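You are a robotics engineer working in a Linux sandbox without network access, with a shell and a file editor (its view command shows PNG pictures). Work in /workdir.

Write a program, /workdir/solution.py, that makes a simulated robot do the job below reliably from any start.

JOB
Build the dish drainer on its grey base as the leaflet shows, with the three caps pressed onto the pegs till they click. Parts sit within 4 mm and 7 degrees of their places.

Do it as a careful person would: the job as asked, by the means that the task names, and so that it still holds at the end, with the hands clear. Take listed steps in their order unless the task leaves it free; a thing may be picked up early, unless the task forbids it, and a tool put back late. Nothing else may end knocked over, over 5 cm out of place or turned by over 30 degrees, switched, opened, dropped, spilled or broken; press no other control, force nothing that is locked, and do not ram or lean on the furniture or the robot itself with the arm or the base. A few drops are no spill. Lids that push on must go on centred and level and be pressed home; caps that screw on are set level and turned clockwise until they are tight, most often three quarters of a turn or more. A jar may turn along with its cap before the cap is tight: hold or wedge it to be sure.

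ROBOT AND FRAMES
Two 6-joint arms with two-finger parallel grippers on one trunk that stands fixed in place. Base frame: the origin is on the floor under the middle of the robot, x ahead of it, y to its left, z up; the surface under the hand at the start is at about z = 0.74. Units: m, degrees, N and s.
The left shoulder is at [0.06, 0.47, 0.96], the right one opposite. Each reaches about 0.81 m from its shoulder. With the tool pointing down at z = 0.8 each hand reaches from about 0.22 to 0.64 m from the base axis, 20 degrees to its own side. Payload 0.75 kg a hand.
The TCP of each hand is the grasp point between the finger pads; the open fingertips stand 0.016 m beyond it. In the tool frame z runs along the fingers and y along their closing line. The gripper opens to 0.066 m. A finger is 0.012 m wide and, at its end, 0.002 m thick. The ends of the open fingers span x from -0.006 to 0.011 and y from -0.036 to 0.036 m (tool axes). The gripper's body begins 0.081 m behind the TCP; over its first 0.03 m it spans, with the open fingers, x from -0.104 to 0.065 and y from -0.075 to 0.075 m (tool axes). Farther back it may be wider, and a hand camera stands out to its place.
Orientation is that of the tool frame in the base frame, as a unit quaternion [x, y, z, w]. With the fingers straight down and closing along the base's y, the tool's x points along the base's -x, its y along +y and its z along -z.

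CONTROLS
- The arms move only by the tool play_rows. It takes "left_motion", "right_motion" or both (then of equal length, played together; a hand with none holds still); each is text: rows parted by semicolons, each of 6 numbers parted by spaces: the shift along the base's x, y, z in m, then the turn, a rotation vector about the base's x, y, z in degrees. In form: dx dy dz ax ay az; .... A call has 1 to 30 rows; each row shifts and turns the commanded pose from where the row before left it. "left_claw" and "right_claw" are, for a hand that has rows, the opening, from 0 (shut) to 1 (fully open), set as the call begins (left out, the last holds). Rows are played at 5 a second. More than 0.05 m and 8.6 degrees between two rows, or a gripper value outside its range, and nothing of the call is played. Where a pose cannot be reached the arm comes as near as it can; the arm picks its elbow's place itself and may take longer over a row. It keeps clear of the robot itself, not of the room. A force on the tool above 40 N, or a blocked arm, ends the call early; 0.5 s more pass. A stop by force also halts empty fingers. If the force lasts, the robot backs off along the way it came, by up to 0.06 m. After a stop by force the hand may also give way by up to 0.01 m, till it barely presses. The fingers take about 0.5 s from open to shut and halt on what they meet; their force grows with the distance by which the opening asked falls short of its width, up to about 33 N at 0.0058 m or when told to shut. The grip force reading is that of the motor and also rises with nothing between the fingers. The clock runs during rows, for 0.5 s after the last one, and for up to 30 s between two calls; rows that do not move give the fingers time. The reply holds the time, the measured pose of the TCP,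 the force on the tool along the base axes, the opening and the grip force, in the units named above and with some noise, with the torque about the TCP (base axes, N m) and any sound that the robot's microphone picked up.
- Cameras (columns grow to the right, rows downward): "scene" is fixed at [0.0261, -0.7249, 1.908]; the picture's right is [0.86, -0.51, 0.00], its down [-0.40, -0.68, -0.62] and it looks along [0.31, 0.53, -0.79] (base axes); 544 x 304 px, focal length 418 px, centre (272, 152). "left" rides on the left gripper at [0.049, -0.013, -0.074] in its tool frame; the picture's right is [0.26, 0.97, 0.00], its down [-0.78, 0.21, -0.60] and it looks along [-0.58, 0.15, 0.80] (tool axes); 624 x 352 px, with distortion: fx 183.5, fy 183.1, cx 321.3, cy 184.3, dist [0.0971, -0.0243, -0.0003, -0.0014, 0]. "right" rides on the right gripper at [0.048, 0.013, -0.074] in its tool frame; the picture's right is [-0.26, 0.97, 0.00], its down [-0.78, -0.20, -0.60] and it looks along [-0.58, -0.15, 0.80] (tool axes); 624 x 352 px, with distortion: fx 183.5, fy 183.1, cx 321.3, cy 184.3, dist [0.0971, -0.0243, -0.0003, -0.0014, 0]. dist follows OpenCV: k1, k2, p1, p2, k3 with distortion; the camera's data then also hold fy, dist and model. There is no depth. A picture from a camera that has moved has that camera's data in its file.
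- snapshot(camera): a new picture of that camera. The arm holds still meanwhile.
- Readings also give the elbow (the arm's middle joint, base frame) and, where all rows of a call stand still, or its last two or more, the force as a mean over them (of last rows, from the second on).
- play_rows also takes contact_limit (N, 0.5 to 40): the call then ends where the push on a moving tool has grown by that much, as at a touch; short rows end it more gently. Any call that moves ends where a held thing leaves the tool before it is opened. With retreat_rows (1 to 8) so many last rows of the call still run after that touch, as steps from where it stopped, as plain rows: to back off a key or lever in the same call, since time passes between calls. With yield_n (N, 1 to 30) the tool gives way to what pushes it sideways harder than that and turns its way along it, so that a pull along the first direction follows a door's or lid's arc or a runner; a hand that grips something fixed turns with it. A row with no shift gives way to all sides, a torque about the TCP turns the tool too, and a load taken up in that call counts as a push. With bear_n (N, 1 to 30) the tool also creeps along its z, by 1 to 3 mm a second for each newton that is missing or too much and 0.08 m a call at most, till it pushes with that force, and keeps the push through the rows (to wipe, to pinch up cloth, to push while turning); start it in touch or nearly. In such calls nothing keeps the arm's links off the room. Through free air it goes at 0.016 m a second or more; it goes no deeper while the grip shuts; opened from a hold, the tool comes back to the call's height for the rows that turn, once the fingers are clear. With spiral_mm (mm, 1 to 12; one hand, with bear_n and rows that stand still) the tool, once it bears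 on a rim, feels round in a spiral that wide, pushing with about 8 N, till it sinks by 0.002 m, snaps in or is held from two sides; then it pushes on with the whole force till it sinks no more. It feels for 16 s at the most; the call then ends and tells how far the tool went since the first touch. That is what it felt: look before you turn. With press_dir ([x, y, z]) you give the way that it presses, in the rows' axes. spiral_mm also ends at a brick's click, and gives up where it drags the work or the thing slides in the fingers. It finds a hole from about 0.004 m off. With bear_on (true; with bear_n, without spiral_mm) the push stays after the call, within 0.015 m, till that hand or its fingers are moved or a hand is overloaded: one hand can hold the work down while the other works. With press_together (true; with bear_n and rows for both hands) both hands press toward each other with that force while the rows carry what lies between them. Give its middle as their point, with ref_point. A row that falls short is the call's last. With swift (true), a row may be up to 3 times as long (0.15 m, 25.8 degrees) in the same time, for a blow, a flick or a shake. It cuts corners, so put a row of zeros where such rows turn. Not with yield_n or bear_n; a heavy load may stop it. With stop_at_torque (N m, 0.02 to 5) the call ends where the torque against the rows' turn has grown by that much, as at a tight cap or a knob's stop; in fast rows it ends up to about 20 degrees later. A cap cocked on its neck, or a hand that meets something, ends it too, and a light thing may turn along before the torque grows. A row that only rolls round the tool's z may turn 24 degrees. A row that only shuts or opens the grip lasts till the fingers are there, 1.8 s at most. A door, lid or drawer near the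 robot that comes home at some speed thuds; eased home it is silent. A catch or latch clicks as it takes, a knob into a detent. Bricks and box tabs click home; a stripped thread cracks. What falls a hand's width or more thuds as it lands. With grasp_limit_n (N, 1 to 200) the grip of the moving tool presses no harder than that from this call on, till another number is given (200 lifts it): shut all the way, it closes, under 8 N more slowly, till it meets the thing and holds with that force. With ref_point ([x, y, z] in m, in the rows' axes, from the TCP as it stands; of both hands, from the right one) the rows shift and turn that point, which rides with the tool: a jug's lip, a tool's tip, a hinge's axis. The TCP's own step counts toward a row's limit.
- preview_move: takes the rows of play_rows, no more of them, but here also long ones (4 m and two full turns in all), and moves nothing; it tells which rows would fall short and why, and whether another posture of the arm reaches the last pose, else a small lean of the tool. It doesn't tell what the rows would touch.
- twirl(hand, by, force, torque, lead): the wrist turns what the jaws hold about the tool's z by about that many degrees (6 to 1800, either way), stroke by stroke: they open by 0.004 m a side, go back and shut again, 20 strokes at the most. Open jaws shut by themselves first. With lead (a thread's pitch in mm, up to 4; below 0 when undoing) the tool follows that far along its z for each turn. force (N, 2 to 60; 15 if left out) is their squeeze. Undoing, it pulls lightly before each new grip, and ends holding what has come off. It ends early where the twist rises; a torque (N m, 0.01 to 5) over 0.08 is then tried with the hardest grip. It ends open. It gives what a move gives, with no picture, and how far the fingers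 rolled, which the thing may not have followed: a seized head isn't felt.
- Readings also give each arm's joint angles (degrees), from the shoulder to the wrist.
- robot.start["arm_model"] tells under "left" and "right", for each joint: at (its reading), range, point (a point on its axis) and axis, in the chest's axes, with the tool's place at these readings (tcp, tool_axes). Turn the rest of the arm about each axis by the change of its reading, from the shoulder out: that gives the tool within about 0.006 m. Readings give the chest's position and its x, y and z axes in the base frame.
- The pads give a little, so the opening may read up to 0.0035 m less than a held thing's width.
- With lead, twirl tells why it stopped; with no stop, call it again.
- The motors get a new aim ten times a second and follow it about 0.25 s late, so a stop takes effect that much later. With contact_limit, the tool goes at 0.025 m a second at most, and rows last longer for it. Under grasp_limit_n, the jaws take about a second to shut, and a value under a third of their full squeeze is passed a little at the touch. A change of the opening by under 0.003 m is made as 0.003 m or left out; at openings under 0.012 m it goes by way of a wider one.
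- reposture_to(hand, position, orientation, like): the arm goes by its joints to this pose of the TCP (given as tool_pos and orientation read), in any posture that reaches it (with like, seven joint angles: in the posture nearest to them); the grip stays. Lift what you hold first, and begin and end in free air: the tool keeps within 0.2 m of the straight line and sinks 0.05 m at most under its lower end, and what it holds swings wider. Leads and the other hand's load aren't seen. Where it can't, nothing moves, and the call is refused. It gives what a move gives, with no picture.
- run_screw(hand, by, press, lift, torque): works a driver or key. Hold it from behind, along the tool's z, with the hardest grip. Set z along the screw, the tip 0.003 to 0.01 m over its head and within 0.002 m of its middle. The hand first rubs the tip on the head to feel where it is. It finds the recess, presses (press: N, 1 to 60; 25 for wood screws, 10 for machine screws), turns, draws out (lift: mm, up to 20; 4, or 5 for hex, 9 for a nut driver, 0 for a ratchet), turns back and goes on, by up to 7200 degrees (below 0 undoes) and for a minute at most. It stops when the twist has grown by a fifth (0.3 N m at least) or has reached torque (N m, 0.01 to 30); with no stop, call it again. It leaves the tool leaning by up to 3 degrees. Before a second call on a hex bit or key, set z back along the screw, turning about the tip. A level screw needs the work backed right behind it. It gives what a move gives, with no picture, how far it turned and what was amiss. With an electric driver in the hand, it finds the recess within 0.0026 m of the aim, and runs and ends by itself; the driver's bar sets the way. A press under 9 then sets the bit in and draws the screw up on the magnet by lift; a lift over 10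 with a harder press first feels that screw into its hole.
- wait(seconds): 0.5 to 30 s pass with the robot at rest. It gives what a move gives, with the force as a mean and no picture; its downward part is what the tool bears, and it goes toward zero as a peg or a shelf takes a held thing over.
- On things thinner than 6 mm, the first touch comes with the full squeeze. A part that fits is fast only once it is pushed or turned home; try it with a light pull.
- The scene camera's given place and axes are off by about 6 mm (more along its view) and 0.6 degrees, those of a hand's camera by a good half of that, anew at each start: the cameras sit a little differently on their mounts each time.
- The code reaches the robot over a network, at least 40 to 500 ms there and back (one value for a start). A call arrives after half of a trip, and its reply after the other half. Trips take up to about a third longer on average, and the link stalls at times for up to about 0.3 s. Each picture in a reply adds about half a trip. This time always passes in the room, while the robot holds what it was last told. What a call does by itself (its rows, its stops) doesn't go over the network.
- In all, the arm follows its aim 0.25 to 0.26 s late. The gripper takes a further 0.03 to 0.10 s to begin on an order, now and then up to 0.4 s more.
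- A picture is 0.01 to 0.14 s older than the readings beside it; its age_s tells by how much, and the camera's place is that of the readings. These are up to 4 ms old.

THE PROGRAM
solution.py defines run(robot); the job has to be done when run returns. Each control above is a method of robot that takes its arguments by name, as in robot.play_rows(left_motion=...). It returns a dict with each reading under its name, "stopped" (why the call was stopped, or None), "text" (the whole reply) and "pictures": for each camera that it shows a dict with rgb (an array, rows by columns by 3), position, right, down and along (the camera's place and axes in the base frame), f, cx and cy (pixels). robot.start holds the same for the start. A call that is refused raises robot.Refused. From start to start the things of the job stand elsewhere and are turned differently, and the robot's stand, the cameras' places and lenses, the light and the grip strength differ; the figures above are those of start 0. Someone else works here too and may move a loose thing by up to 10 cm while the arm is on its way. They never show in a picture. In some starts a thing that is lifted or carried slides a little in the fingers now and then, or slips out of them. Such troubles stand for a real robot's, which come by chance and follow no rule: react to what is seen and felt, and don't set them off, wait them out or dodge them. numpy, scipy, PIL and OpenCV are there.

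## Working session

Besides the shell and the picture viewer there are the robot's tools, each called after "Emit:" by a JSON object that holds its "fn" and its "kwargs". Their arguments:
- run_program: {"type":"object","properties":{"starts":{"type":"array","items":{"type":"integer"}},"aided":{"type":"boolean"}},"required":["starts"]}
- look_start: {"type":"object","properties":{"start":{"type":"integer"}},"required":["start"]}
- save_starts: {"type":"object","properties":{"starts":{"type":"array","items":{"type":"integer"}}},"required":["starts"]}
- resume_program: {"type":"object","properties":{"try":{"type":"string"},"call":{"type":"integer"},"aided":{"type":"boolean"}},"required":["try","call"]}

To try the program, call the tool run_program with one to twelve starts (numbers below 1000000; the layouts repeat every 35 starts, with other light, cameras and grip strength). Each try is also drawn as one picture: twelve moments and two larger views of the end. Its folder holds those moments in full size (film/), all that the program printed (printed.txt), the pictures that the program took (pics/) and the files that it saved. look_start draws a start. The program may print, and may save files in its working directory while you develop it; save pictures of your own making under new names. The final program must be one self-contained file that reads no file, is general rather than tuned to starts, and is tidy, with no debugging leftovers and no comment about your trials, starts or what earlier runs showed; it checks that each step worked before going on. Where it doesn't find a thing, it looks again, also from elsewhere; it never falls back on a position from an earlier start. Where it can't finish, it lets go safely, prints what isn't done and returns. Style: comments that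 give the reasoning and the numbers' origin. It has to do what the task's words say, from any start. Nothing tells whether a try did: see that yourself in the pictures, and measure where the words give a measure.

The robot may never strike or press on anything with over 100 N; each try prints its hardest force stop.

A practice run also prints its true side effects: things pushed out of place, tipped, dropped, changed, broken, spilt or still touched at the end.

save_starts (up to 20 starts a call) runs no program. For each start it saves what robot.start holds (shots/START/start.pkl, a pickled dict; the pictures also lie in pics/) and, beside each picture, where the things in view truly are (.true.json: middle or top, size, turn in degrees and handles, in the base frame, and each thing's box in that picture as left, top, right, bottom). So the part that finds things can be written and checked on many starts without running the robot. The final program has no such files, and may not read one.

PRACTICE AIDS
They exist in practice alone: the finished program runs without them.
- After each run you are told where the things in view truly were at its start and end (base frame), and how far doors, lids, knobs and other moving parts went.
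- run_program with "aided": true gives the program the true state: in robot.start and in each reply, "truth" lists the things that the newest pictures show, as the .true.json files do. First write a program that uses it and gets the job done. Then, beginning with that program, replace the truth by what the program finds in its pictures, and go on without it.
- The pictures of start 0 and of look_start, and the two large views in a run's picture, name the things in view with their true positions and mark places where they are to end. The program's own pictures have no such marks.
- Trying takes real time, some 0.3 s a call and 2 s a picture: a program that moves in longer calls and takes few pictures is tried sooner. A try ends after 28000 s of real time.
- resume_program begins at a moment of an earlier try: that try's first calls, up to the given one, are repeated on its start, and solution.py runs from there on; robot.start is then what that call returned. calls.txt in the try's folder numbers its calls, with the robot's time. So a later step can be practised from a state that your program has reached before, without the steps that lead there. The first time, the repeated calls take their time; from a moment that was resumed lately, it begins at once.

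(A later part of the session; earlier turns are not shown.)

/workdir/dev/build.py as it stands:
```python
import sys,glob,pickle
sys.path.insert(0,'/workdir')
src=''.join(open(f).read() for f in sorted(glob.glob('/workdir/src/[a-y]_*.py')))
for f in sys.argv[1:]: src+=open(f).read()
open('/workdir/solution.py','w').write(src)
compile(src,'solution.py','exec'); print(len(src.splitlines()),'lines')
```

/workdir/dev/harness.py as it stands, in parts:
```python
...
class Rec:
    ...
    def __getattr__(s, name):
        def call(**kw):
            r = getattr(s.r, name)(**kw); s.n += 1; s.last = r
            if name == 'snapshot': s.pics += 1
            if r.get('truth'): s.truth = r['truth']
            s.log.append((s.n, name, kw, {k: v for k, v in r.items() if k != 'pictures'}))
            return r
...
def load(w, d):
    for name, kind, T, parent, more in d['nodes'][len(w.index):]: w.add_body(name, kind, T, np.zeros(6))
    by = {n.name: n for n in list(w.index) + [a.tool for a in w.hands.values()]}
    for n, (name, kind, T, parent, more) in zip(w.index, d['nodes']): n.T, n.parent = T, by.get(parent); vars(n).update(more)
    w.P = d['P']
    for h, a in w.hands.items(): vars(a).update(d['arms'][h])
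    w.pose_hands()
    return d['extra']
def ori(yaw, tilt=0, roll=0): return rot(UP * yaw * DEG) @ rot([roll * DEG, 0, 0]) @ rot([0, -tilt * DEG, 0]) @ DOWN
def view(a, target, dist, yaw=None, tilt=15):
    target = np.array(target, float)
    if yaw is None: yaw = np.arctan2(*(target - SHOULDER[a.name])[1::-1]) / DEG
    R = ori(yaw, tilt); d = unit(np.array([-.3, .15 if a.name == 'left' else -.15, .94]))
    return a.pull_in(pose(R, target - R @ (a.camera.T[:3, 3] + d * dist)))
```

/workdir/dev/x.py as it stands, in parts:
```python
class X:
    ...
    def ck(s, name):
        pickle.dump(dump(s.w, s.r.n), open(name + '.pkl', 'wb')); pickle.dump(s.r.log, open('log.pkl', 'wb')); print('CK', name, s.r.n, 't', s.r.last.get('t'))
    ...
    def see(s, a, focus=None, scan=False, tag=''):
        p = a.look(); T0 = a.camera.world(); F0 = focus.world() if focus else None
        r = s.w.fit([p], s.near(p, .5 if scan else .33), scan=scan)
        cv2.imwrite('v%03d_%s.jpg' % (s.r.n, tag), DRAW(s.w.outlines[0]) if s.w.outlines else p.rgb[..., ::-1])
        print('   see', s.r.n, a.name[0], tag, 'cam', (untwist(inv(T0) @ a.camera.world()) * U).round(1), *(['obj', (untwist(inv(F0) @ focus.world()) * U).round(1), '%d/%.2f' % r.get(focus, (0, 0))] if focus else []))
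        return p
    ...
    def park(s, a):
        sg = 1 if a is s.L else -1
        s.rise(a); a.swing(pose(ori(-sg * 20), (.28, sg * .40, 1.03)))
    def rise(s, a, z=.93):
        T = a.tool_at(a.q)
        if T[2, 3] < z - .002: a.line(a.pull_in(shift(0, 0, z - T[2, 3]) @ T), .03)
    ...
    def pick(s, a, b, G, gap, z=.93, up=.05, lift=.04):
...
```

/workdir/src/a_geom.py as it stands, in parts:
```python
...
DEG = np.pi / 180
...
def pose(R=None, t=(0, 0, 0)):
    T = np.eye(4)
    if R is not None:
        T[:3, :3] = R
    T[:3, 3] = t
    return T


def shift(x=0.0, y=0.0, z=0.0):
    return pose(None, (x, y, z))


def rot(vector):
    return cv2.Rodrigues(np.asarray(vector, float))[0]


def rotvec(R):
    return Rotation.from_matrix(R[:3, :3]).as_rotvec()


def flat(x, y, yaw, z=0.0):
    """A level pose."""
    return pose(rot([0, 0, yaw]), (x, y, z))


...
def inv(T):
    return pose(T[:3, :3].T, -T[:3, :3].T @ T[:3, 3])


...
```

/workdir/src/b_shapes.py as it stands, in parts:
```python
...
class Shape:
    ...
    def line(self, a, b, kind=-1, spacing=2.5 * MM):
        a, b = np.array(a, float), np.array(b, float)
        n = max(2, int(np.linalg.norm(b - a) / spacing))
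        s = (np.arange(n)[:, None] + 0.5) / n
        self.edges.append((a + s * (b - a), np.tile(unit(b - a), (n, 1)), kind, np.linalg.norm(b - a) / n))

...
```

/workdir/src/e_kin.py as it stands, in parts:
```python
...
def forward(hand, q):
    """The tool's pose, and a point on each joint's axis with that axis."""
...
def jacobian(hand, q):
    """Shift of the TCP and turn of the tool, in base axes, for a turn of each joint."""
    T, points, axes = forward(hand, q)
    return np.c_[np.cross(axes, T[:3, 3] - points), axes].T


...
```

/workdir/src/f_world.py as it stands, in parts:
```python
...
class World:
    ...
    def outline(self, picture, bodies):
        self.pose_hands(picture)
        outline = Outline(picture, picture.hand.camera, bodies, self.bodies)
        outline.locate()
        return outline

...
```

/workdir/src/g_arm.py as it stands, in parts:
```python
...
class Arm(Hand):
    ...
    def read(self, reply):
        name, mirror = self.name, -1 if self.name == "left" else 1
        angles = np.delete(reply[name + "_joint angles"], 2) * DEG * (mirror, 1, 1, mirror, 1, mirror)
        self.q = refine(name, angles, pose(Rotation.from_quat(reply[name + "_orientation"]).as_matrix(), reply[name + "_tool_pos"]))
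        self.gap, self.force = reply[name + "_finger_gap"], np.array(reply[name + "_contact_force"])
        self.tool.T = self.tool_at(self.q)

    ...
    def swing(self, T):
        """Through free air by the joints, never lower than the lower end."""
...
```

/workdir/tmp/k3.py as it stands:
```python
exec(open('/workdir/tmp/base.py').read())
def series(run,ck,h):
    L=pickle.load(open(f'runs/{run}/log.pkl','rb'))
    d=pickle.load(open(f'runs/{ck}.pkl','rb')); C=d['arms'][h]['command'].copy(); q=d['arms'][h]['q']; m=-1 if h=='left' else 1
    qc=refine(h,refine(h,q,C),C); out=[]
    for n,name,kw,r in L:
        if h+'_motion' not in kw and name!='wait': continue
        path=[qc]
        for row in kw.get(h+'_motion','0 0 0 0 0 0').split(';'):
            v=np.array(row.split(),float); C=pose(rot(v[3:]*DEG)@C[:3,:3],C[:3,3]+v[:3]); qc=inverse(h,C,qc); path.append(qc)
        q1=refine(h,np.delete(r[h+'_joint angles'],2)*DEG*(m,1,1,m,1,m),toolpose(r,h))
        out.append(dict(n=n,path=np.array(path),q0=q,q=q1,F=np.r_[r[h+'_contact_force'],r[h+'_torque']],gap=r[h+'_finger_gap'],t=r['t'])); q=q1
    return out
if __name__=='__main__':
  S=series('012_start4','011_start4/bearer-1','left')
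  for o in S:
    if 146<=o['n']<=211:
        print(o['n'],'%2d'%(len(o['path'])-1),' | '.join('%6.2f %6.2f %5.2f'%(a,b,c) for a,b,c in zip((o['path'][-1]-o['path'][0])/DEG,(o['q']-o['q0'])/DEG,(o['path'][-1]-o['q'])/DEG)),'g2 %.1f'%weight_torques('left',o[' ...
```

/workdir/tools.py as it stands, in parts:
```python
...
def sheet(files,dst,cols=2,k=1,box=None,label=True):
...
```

View /workdir/tmp/a.png

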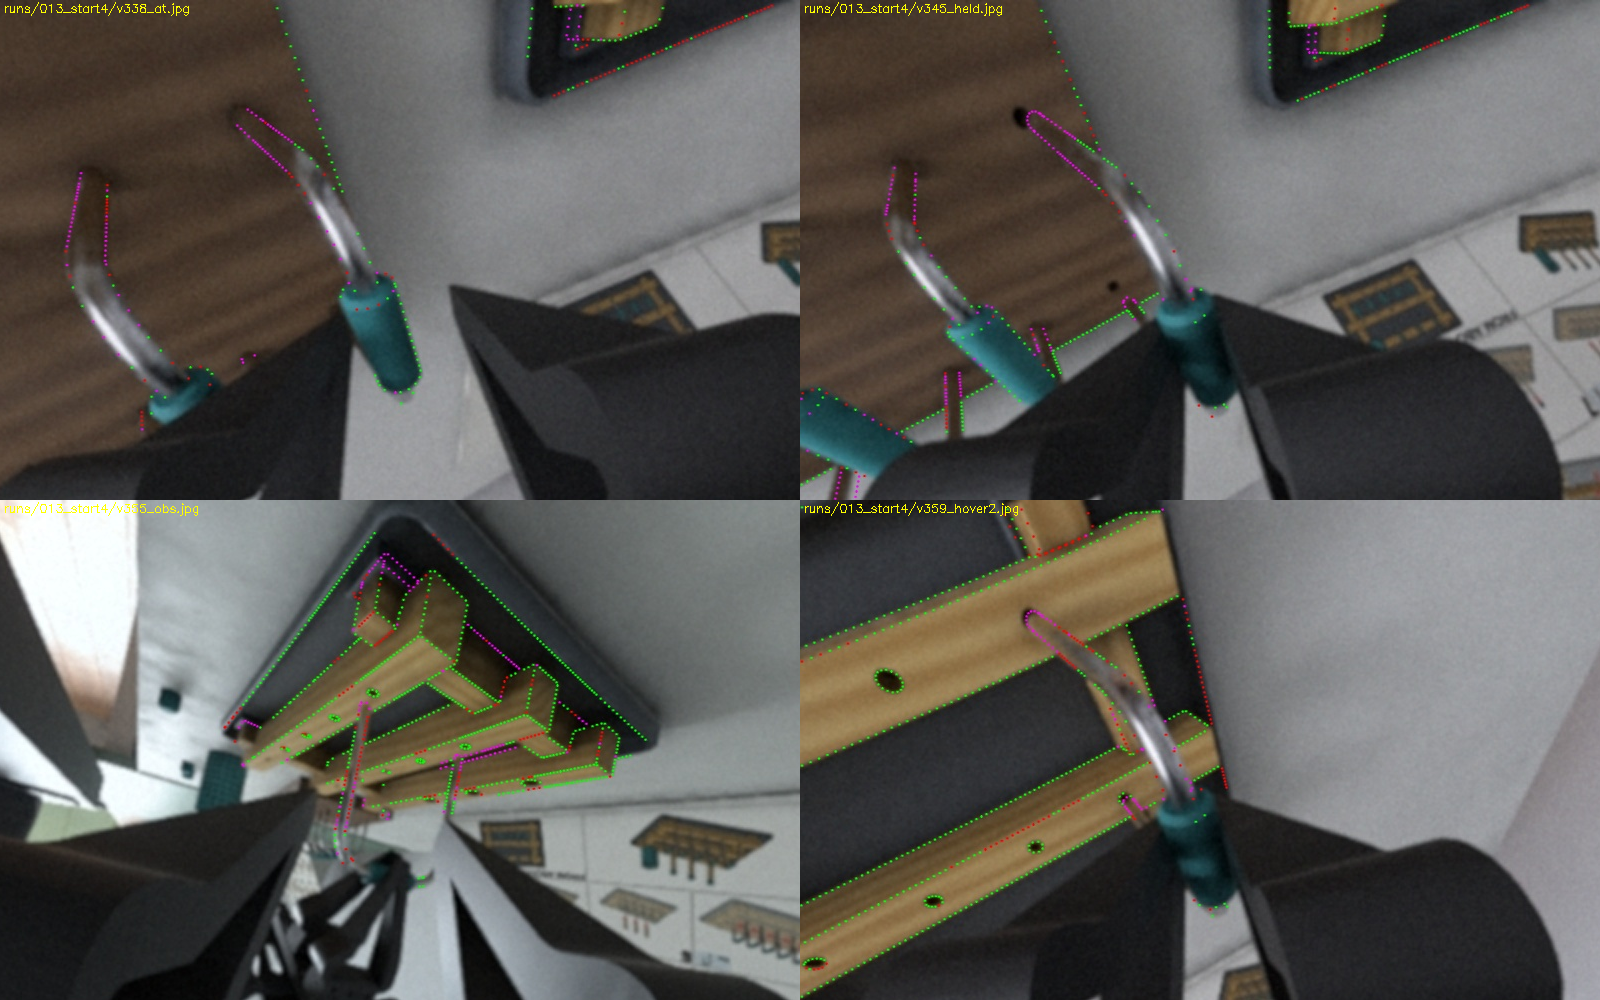

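```bash
cd /workdir; export OMP_NUM_THREADS=1; cat > tmp/k4.py <<'E'
__name__='x'; exec(open('/workdir/tmp/k3.py').read())
S=series('013_start4','012_start4/rails','left')
for i,o in enumerate(S[:70]):
    C=forward('left',o['path'][-1])[0]; T=forward('left',o['q'])[0]
    if i>6: print(i,'pos',' '.join('%5.1f'%v for v in (T-C)[:3,3]*1000),'rot',' '.join('%5.2f'%v for v in rotvec(T[:3,:3]@C[:3,:3].T)/DEG),'quat',' '.join('%7.4f'%v for v in Rotation.from_matrix(T[:3,:3]).as_quat()),'tau',' '.join('%5.2f'%v for v in jacobian('left',o['q']).T@o['F']))
E
python3 tmp/k4.py
```

```text
7 pos  -0.8   3.0  -7.6 rot  1.17  1.31  0.24 quat  0.3291  0.9279 -0.1000  0.1437 tau -0.14  0.28  2.06  0.05  1.37 -0.01
8 pos  -0.8   2.1  -6.7 rot  0.99  1.22  0.26 quat  0.3291  0.9279 -0.1000  0.1437 tau  0.10  0.58  2.22  0.13  1.37 -0.03
9 pos  -0.4   0.8  -5.7 rot  0.68  1.07  0.30 quat  0.3289  0.9277 -0.1009  0.1448 tau  0.24 -0.01  1.57  0.07  1.14 -0.09
10 pos  -0.2  -0.5  -4.7 rot  0.35  0.81  0.18 quat  0.3300  0.9270 -0.1018  0.1465 tau -0.23 -0.31  0.24 -0.08  0.24 -0.02
11 pos  -0.7  -0.3  -4.8 rot  0.70  0.89  0.10 quat  0.3314  0.9273 -0.0982  0.1436 tau  0.62 -0.89 -0.67  0.12 -0.12 -0.03
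12 pos  -0.9  -0.7  -4.7 rot  0.52  0.78  0.14 quat  0.3313  0.9273 -0.0982  0.1438 tau -0.32 -0.72 -1.76 -0.18 -0.86 -0.04
13 pos  -1.6  -0.6  -4.6 rot  0.58  0.87  0.10 quat  0.3319  0.9276 -0.0969  0.1417 tau -0.17 -0.70 -0.46 -0.20 -0.11 -0.07
14 pos  -1.5  -1.4  -3.8 rot  0.39  0.70  0.10 quat  0.3322  0.9274 -0.0968  0.1425 tau  0.19 -1.09 -1.27 -0.07 -0.41 -0.04
15 pos  -1.4  -1.9  -3.1 rot  0.34  0.66  0.13 quat  0.3322  0.9275 -0.0960  0.1418 tau -0.81 -1.39 -1.11 -0.36 -0.31 -0.06
16 pos  -1.0  -1.2  -3.1 rot  0.32  0.64  0.10 quat  0.3328  0.9276 -0.0949  0.1408 tau -0.67 -1.76 -1.89 -0.35 -0.62 -0.07
17 pos  -1.0  -1.6  -3.2 rot  0.38  0.58  0.12 quat  0.3331  0.9278 -0.0932  0.1399 tau -0.30 -0.65 -0.08 -0.21  0.11 -0.10
18 pos  -1.4  -1.5  -2.7 rot  0.43  0.55 -0.03 quat  0.3347  0.9275 -0.0917  0.1387 tau  0.04 -0.84  0.39 -0.15  0.51 -0.11
19 pos  -1.2  -1.9  -2.0 rot  0.33  0.46  0.08 quat  0.3341  0.9278 -0.0910  0.1386 tau -0.14 -0.94 -0.24 -0.20  0.09 -0.12
20 pos  -1.6  -2.1  -2.7 rot  0.34  0.45  0.01 quat  0.3350  0.9278 -0.0899  0.1374 tau -0.22 -0.98 -1.16 -0.21 -0.36 -0.12
21 pos  -1.2  -2.3  -1.9 rot  0.21  0.43  0.04 quat  0.3350  0.9279 -0.0897  0.1368 tau -0.19 -0.99 -0.16 -0.24  0.15 -0.15
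22 pos  -2.0  -1.8  -3.1 rot  0.30  0.40 -0.03 quat  0.3360  0.9279 -0.0879  0.1355 tau -0.79 -0.95 -0.44 -0.40  0.01 -0.12
23 pos  -1.0  -1.3  -2.5 rot  0.28  0.36 -0.11 quat  0.3370  0.9278 -0.0870  0.1347 tau -0.60 -1.33 -0.63 -0.27  0.05 -0.06
24 pos  -1.3  -1.3  -2.9 rot  0.22  0.60 -0.13 quat  0.3372  0.9281 -0.0871  0.1317 tau -0.51 -1.36 -1.26 -0.20 -0.36 -0.04
25 pos  -1.5  -1.7  -2.2 rot  0.17  0.56 -0.10 quat  0.3373  0.9283 -0.0862  0.1309 tau -0.30 -1.74 -1.50 -0.29 -0.35 -0.11
26 pos  -1.9  -2.0  -2.8 rot  0.13  0.45 -0.16 quat  0.3382  0.9281 -0.0852  0.1306 tau -0.37 -1.17 -0.84 -0.29 -0.21 -0.13
27 pos  -2.5   0.1  -4.4 rot  0.83  0.69 -0.06 quat  0.3383  0.9293 -0.0790  0.1255 tau -0.17 -0.13  1.51 -0.03  1.02  0.04
28 pos  -2.1  -0.9  -3.6 rot  0.65  0.58 -0.01 quat  0.3381  0.9293 -0.0790  0.1258 tau -0.06 -0.64  0.13 -0.03  0.38 -0.01
29 pos  -1.5  -1.5  -2.4 rot  0.34  0.43  0.00 quat  0.3381  0.9291 -0.0800  0.1267 tau -0.34 -0.80 -0.12 -0.09  0.14 -0.02
30 pos  -2.0  -1.3  -3.6 rot  0.36  0.79  0.03 quat  0.3379  0.9298 -0.0797  0.1225 tau -0.35 -0.61  0.33 -0.20  0.38 -0.10
31 pos  -1.6  -1.9  -2.8 rot  0.19  0.69  0.06 quat  0.3380  0.9297 -0.0797  0.1225 tau -0.07 -1.19 -0.59 -0.17  0.09 -0.11
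32 pos  -2.0  -2.1  -2.4 rot  0.17  0.64 -0.01 quat  0.3388  0.9296 -0.0787  0.1218 tau -0.23 -1.60 -1.14 -0.23 -0.12 -0.09
33 pos  -1.8  -2.1  -2.7 rot  0.15  0.65  0.09 quat  0.3380  0.9299 -0.0788  0.1218 tau  0.18 -0.93 -1.05 -0.06 -0.31 -0.07
34 pos  -2.0  -1.7  -3.4 rot  0.26  0.70  0.09 quat  0.3381  0.9300 -0.0781  0.1211 tau -0.14 -0.96 -0.73 -0.15 -0.10 -0.09
35 pos  -2.1  -0.5  -4.6 rot  0.55  0.77 -0.03 quat  0.3390  0.9298 -0.0771  0.1208 tau -0.02 -0.60  0.17 -0.07  0.25 -0.04
36 pos  -2.8   1.1  -5.9 rot  0.84  1.06 -0.06 quat  0.3390  0.9301 -0.0767  0.1188 tau -0.10 -0.21  0.94 -0.07  0.68 -0.02
37 pos  -2.5   1.0  -6.6 rot  0.74  1.14  0.00 quat  0.3380  0.9302 -0.0788  0.1197 tau -0.24 -0.14  0.77 -0.02  0.64 -0.02
38 pos  -2.6   1.9  -7.6 rot  0.91  1.24 -0.02 quat  0.3380  0.9302 -0.0788  0.1196 tau -0.35  0.24  2.04 -0.04  1.24 -0.01
39 pos  -2.7   2.8  -7.4 rot  1.19  1.40 -0.06 quat  0.3382  0.9303 -0.0781  0.1187 tau -0.17  1.01  2.93  0.09  1.57  0.05
40 pos  -0.7   2.0  -7.7 rot  0.90  0.94  0.03 quat  0.3371  0.9297 -0.0802  0.1245 tau  0.27  0.58  0.45  0.11  0.15  0.01
41 pos  -0.7   2.8  -8.6 rot  1.06  1.03  0.00 quat  0.3371  0.9297 -0.0802  0.1246 tau  0.26 -0.23  0.42  0.14  0.38  0.06
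42 pos  -0.9   3.6  -9.6 rot  1.20  1.24 -0.02 quat  0.3370  0.9298 -0.0809  0.1237 tau  0.07  0.68  1.71  0.26  0.84  0.15
43 pos  -0.7   4.2  -9.8 rot  1.41  1.41 -0.04 quat  0.3369  0.9300 -0.0808  0.1228 tau  0.20  1.00  2.52  0.27  1.30  0.10
44 pos  -0.8   3.9 -10.2 rot  1.23  1.44  0.10 quat  0.3353  0.9301 -0.0833  0.1245 tau  0.52  0.99  1.49  0.32  0.71  0.06
45 pos  -0.4   3.4 -10.8 rot  1.22  1.32  0.08 quat  0.3351  0.9298 -0.0841  0.1267 tau  0.23  0.67  0.26  0.07  0.02  0.04
46 pos  -0.7   3.9 -11.5 rot  1.36  1.42  0.15 quat  0.3344  0.9301 -0.0843  0.1267 tau  0.35  0.99  2.05  0.21  0.99  0.07
47 pos  -0.9   4.5 -12.1 rot  1.56  1.50  0.15 quat  0.3342  0.9302 -0.0840  0.1266 tau  0.55  1.39  2.31  0.25  1.00  0.02
48 pos  -1.6   3.8 -12.7 rot  1.62  1.53  0.13 quat  0.3341  0.9300 -0.0847  0.1275 tau  0.17  1.52  2.36  0.15  1.03  0.06
49 pos  -1.8   2.6 -12.8 rot  1.17  1.72  0.25 quat  0.3321  0.9301 -0.0899  0.1286 tau -0.23  0.95  0.61 -0.06  0.17 -0.05
50 pos  -1.7   3.3 -13.7 rot  1.33  1.79  0.22 quat  0.3321  0.9301 -0.0900  0.1286 tau  0.19  0.73  1.44  0.11  0.68 -0.03
51 pos  -1.9   4.3 -14.5 rot  1.54  1.97  0.19 quat  0.3321  0.9302 -0.0899  0.1277 tau  0.40  1.57  1.78  0.22  0.57  0.03
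52 pos  -0.6   4.0 -15.1 rot  1.46  1.76  0.18 quat  0.3319  0.9297 -0.0911  0.1309 tau  0.31  1.53  0.55  0.23 -0.15  0.06
53 pos  -0.8   4.8 -15.9 rot  1.64  1.86  0.15 quat  0.3320  0.9297 -0.0911  0.1307 tau -0.15  1.38  1.48  0.12  0.47  0.10
54 pos  -1.6   5.3 -16.5 rot  1.82  2.06  0.21 quat  0.3313  0.9301 -0.0913  0.1298 tau  0.27  1.78  1.41  0.25  0.39  0.11
55 pos  -1.4   5.9 -17.2 rot  1.92  2.07  0.10 quat  0.3319  0.9297 -0.0918  0.1305 tau  0.46  1.75  1.23  0.33  0.30  0.14
56 pos  -2.1   5.9 -17.8 rot  2.03  2.16  0.15 quat  0.3312  0.9299 -0.0922  0.1307 tau -0.10  2.16  1.81  0.11  0.51  0.09
57 pos  -1.1   4.9 -18.1 rot  1.66  2.08  0.32 quat  0.3291  0.9299 -0.0958  0.1338 tau  0.53  1.23 -0.50  0.18 -0.68  0.02
58 pos  -0.8   5.9 -18.7 rot  1.82  2.15  0.30 quat  0.3290  0.9299 -0.0960  0.1338 tau  0.06  1.16 -0.42  0.08 -0.65  0.05
59 pos  -2.5   5.0 -18.4 rot  2.04  2.32  0.16 quat  0.3300  0.9296 -0.0960  0.1329 tau  0.32  2.28  1.82  0.24  0.38  0.07
60 pos  -1.0   4.2 -17.8 rot  1.85  1.79  0.14 quat  0.3300  0.9286 -0.0971  0.1388 tau -0.07  1.33 -0.50 -0.02 -0.70  0.07
61 pos  -1.7   4.7 -18.8 rot  2.05  1.90  0.13 quat  0.3300  0.9287 -0.0970  0.1386 tau  0.53  1.98  1.37  0.27  0.20  0.08
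62 pos  -1.9   4.3 -18.4 rot  2.22  1.97  0.10 quat  0.3300  0.9287 -0.0971  0.1386 tau  0.02  1.87  1.45  0.07  0.31  0.05
63 pos  -1.4   3.7 -18.1 rot  1.92  1.91  0.25 quat  0.3281  0.9286 -0.1002  0.1413 tau  0.05  1.71  0.07  0.05 -0.51 -0.01
64 pos  -1.7   4.5 -18.8 rot  2.12  2.07  0.22 quat  0.3282  0.9287 -0.1003  0.1406 tau  0.26  2.56  1.86  0.17  0.34  0.01
65 pos  -1.1   4.1 -17.7 rot  1.86  2.01  0.25 quat  0.3273  0.9283 -0.1033  0.1430 tau  0.19  1.02 -0.78  0.10 -0.78  0.06
66 pos  -1.0   4.7 -18.4 rot  1.84  2.05  0.24 quat  0.3270  0.9281 -0.1047  0.1438 tau  0.27  1.85 -0.04  0.17 -0.59  0.07
67 pos  -0.9   4.2 -17.5 rot  1.99  2.12  0.20 quat  0.3271  0.9281 -0.1050  0.1440 tau  0.25  2.34  2.19  0.23  0.63  0.07
68 pos   0.0   3.3 -17.0 rot  1.56  1.85  0.24 quat  0.3260  0.9272 -0.1088  0.1486 tau  0.55  1.42 -0.71  0.22 -0.88  0.08
69 pos   0.2   3.9 -17.5 rot  1.69  1.84  0.22 quat  0.3261  0.9271 -0.1089  0.1494 tau  0.74  1.72 -0.42  0.29 -0.90  0.08
```

```bash
cd /workdir; cat > dev/e1.py <<'E'
START, CK = 4, ('013_start4', 'drv')
REACH = .596
def main(x, w, L, R, tray):
    b = x.B['hoop'][0]
    G = pose(ori(0, 15, 15), (0, 0, .0925))
    x.pick(R, b, G, .03, z=.97); x.rise(R, .99)
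    for tag, T in (('table', flat(.40, -.50, 0, .78)), ('table2', flat(.36, -.17, .3, .80)), ('wall', pose(rot([0, -40 * DEG, 0]), (.50, -.15, .95))), ('rack', flat(.375, .02, 0, .80))):
        R.swing(shift(0, 0, max(.9 - T[2, 3], 0)) @ T @ inv(b.T)); R.line(T @ inv(b.T), .03); x.see(R, b, tag=tag); x.rise(R, .99)
    T = flat(.38, -.02, .3, .86); R.swing(T @ inv(b.T)); L.swing(view(L, (.38, -.02, .89), .19, -60, 60)); x.see(L, b, tag='obs'); x.see(R, b, tag='own')
    x.park(L); x.ck('held')
E
python3 dev/build.py dev/harness.py dev/x.py dev/e1.py
```

```text
1116 lines
```

Emit:
{"fn": "resume_program", "kwargs": {"try": "013_start4", "call": 330}}

```text
start 4: the program crashed; ended at 453 s after 36 calls; force stops 0; side effects: drainer hoop0 is still touched; picture: runs/014_start4/film.png
truly, at the start (base frame, m): drainer base middle [0.459, 0.038, 0.75], turned -92.0 degrees; notched bearer middle [0.37, 0.42, 0.753], turned -103.0 degrees; notched bearer middle [0.41, 0.515, 0.753], turned -87.0 degrees; hoop rail middle [0.407, 0.253, 0.754], turned 0.0 degrees; hoop rail middle [0.433, 0.302, 0.754], turned 2.0 degrees; peg rail middle [0.426, 0.356, 0.761], turned 1.0 degrees; plate hoop middle [0.528, -0.23, 0.794], turned -86.0 degrees; plate hoop middle [0.531, -0.274, 0.794], turned -86.0 degrees; plate hoop middle [0.535, -0.318, 0.794], turned -86.0 degrees; plate hoop middle [0.538, -0.361, 0.794], turned -86.0 degrees; plate hoop middle [0.541, -0.405, 0.794], turned -86.0 degrees; glass peg middle [0.437, -0.259, 0.8], turned -86.0 degrees; glass peg middle [0.442, -0.325, 0.8], turned -86.0 degrees; glass peg middle [0.447, -0.39, 0.8], turned -86.0 degrees; cutlery cup middle [0.325, -0.261, 0.785], turned -74.0 degrees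; peg cap middle [0.286, -0.378, 0.749], turned 116.0 degrees
truly, at the end (base frame, m): drainer base middle [0.409, 0.044, 0.75], turned -91.0 degrees; notched bearer middle [0.411, 0.163, 0.759], turned -91.0 degrees; notched bearer middle [0.406, -0.077, 0.759], turned -91.0 degrees; hoop rail middle [0.333, 0.045, 0.771], turned -91.0 degrees; hoop rail middle [0.408, 0.043, 0.771], turned -91.0 degrees; peg rail middle [0.484, 0.042, 0.778], turned -91.0 degrees; plate hoop middle [0.382, -0.022, 0.91], turned -73.0 degrees; plate hoop middle [0.531, -0.274, 0.794], turned -86.0 degrees; plate hoop middle [0.535, -0.318, 0.794], turned -86.0 degrees; plate hoop middle [0.538, -0.361, 0.794], turned -86.0 degrees; plate hoop middle [0.541, -0.405, 0.794], turned -86.0 degrees; glass peg middle [0.437, -0.259, 0.8], turned -86.0 degrees; glass peg middle [0.442, -0.325, 0.8], turned -86.0 degrees; glass peg middle [0.447, -0.39, 0.8], turned -86.0 degrees; cutlery cup middle [0.325, -0.261, 0.785], turned -74.0 degrees; peg cap middle [0.286, -0.378, 0.749], turned 116.0 degrees
PICK right hoop6 reach 0.463
   see 333 r pre cam [ 0.7  0.3  0.2 -0.  -0.  -0. ] obj [ 0. -0.  0. -0. -0. -0.] 46/0.77
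   see 338 r at cam [-0.1  0.1  0.1 -0.  -0.   0.1] obj [-0.  -0.  -0.   0.   0.1 -0. ] 48/0.73
   at 342 miss [ 1.5  2.6  1.7  0.2 -0.2  0.2] F [-9.2 -3.7  2.4] gap 0.0299 lead [-0.27 -0.74 -0.8   0.08  0.11 -0.09] 
   shut 343 miss [ 1.8  2.5  1.7  0.2 -0.2  0.2] F [-5.9 -2.9  0.9] gap 0.0101 lead [-0.26 -0.77 -0.75  0.12  0.1  -0.12] 
   see 345 r held cam [-0.   0.   0.1 -0.  -0.   0. ] obj [-0.2  0.  -0.7 -0.1  0.2  0. ] 44/0.51
   see 349 r table cam [-0.   0.1  0.2 -0.   0.   0.1] obj [ 0.6 -0.  -0.3 -0.1 -0.1  0. ] 43/0.57
   see 353 r table2 cam [-0.   0.3 -0.   0.   0.   0. ] obj [ 0.3 -0.1  0.2 -0.  -0.   0. ] 43/0.46
   see 357 r wall cam [-0.1 -0.1 -0.4  0.  -0.1 -0. ] obj [-0.5 -0.2  0.  -0.1  0.   0. ] 43/0.44
   see 360 r rack cam [-0.   0.3  0.3  0.   0.1 -0. ] obj [ 0.5  0.1  0.1 -0.  -0.   0.1] 43/0.54
   see 364 l obs cam [-0.3  0.   0.1 -0.  -0.  -0. ] obj [ 0.2  0.  -0.1  0.  -0.  -0. ] 38/0.43
   see 365 r own cam [ 0.1 -0.  -0.1  0.  -0.  -0. ] obj [-0.   0.1  0.1 -0.  -0.  -0. ] 43/0.51
Traceback (most recent call last):
  File "solution.py", line 1105, in run
    try: main(x, x.w, x.L, x.R, x.tray)
         ~~~~^^^^^^^^^^^^^^^^^^^^^^^^^^
  File "solution.py", line 1116, in main
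    x.park(L); x.ck('held')
    ~~~~~~^^^
  File "solution.py", line 1062, in park
    s.rise(a); a.swing(pose(ori(-sg * 20), (.28, sg * .40, 1.03)))
               ~~~~~~~^^^^^^^^^^^^^^^^^^^^^^^^^^^^^^^^^^^^^^^^^^^^
  File "solution.py", line 982, in swing
    self.follow(path + [b])
    ~~~~~~~~~~~^^^^^^^^^^^^
  File "solution.py", line 942, in follow
    self.play(commands, still)
    ~~~~~~~~~^^^^^^^^^^^^^^^^^
  File "solution.py", line 931, in play
    raise Stopped(reply["stopped"] or "out of reach")
<run_path>.Stopped: out of reach
```

```bash
cd /workdir; export OMP_NUM_THREADS=1; python3 - <<'E'
from tools import *
L=pickle.load(open('runs/014_start4/log.pkl','rb'))
for l in L[-5:]:
    if l[1]!='snapshot': print(l[0],l[3]['left_joint angles'],l[3]['left_tool_pos'],l[3]['right_tool_pos']); 
print([t for t in L[-1][3]['text'].split('\n') if 'reach' in t])
fs=sorted(glob.glob('runs/014_start4/pics/*.png')); print(fs[-8:])
sheet(fs[-6:],'tmp/a.png',3,k=2,box=(170,0,440,260))
E
```

```text
362 [14.9, -24.0, 0.0, 120.1, 4.6, 84.5, -2.2] [0.2772, 0.3957, 1.0275] [0.3853, -0.0215, 0.9546]
363 [55.4, 7.5, 0.0, 125.9, -8.8, -13.0, 13.2] [0.3318, 0.0645, 0.942] [0.3849, -0.022, 0.9544]
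366 [50.3, 2.7, 0.0, 125.3, -15.4, -0.8, 19.9] [0.3593, 0.1086, 0.9519] [0.3849, -0.0222, 0.9545]
["left hand out of reach, approached as far as the arm can: row 3 (row 3: the arm can't take that pose from this posture; short by 0.022 m and 4.0 degrees)"]
['runs/014_start4/pics/385_right.png', 'runs/014_start4/pics/392_right.png', 'runs/014_start4/pics/396_right.png', 'runs/014_start4/pics/400_right.png', 'runs/014_start4/pics/405_right.png', 'runs/014_start4/pics/408_right.png', 'runs/014_start4/pics/412_left.png', 'runs/014_start4/pics/413_right.png']
```

View /workdir/tmp/a.png

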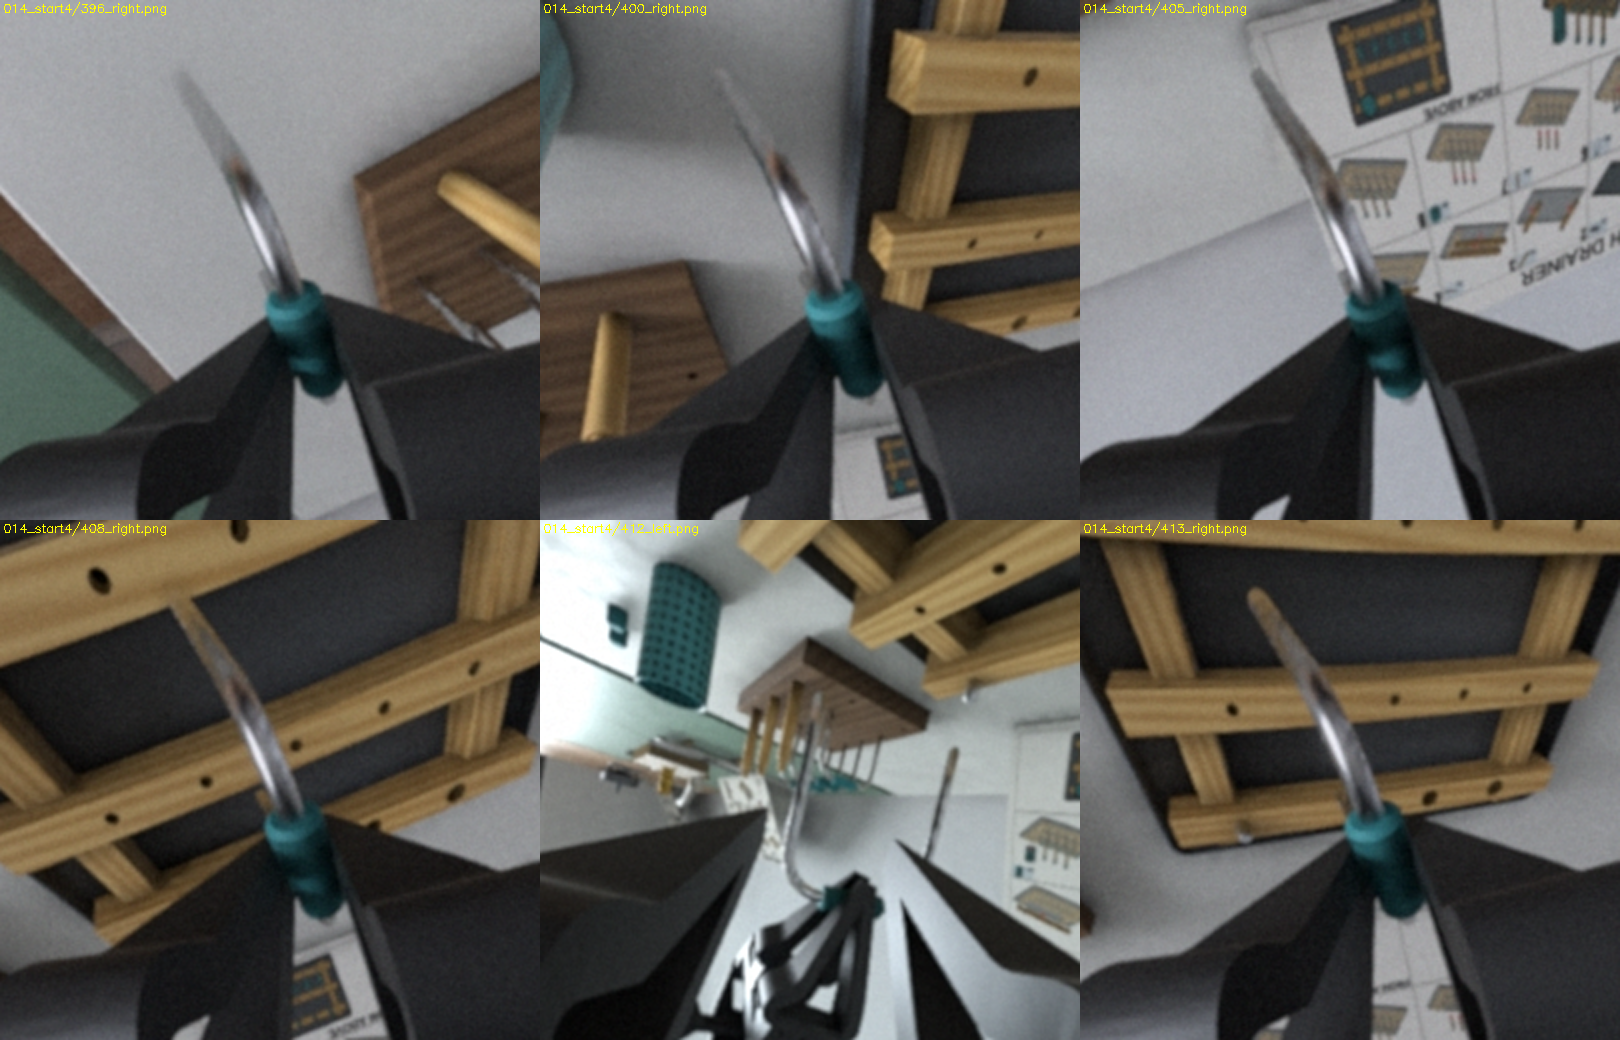

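```bash
cd /workdir; export OMP_NUM_THREADS=1; cat runs/014_start4/pics/413_right.json; echo; cat > dev/replay.py <<'E'
import sys,glob,os; sys.path.insert(0,'/workdir'); os.chdir('/workdir')
for f in sorted(glob.glob('/workdir/src/[a-y]_*.py'))+['dev/harness.py']: exec(compile(open(f).read(),f,'exec'))
from tools import *
def picture_data(f):
    d=json.load(open(f.replace('.png','.json'))); d['rgb']=cv2.imread(f)[...,::-1].copy(); return d
class Replay:
    class Refused(Exception): pass
    class End(BaseException): pass
    def __init__(s,run,start=None):
        s.log=pickle.load(open(f'/workdir/runs/{run}/log.pkl','rb')); s.i=0; s.start=start
        n=sum(l[1]=='snapshot' for l in s.log)
        s.files=sorted([f for f in glob.glob(f'/workdir/runs/{run}/pics/*.png') if '/000_' not in f],key=lambda f:int(f.split('/')[-1].split('_')[0]))[-n:]
    def __getattr__(s,name):
        def call(**kw):
            while True:
                if s.i>=len(s.log): raise Replay.End()
                n,what,k,r=s.log[s.i]
                if what==name or what=='snapshot': break
                s.i+=1; s.skipped(r)
            if what!=name: return s.prev
            s.i+=1; r=dict(r)
            if name=='snapshot': r['pictures']={k['camera']:picture_data(s.files.pop(0))}
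            else: s.prev=r
            return r
        return call
    def skipped(s,r): pass
E
cat > tmp/h1.py <<'E'
exec(open('/workdir/dev/replay.py').read())
exec(open('/workdir/dev/x.py').read())
exec(open('/workdir/dev/e1.py').read().replace('x.park(L);','return;'))
os.makedirs('tmp/o',exist_ok=True); os.chdir('tmp/o')
rp=Replay('014_start4'); x=X(rp,START,CK); PICS=[]
def skipped(r):
    for a in x.w.hands.values(): a.read(r)
rp.skipped=skipped
old=X.see
def see(s,*a,**k): PICS.append(old(s,*a,**k))
X.see=see
main(x,x.w,x.L,x.R,x.tray); os.chdir('/workdir')
b=x.B['hoop'][0]; w=x.w
def over(p,k=5,box=(230,10,390,200)):
    o=w.outline(p,[b]); im=cv2.resize(p.rgb.astype(np.uint8)[...,::-1],None,fx=k,fy=k,interpolation=cv2.INTER_CUBIC)
    for uv in o.uv: cv2.circle(im,tuple(np.rint(((uv+.5)*k-.5)*16).astype(int)),12,(0,0,255),-1,cv2.LINE_AA,4)
    return im[box[1]*k:box[3]*k,box[0]*k:box[2]*k]
if __name__=='__main__':
    sheet([over(PICS[-1]),over(PICS[-2],box=(270,50,430,240))],'tmp/a.png',2)
E
python3 tmp/h1.py | tail -3
```

```text
{"position": [0.324, -0.0443, 1.0162], "right": [-0.0035, 0.9425, 0.3342], "down": [0.6965, -0.2375, 0.6771], "along": [0.7175, 0.2352, -0.6557], "f": 183.5, "cx": 321.3, "cy": 184.3, "fy": 183.1, "dist": [0.0971, -0.0243, -0.0003, -0.0014, 0], "model": "radial", "age_s": 0.039}
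   see 360 r rack cam [-0.   0.3  0.3  0.   0.1 -0. ] obj [ 0.5  0.1  0.1 -0.  -0.   0.1] 43/0.54
   see 364 l obs cam [-0.3  0.   0.1 -0.  -0.  -0. ] obj [ 0.2  0.  -0.1  0.  -0.  -0. ] 38/0.43
   see 365 r own cam [ 0.1 -0.  -0.1  0.  -0.  -0. ] obj [-0.   0.1  0.1 -0.  -0.  -0. ] 43/0.51
```

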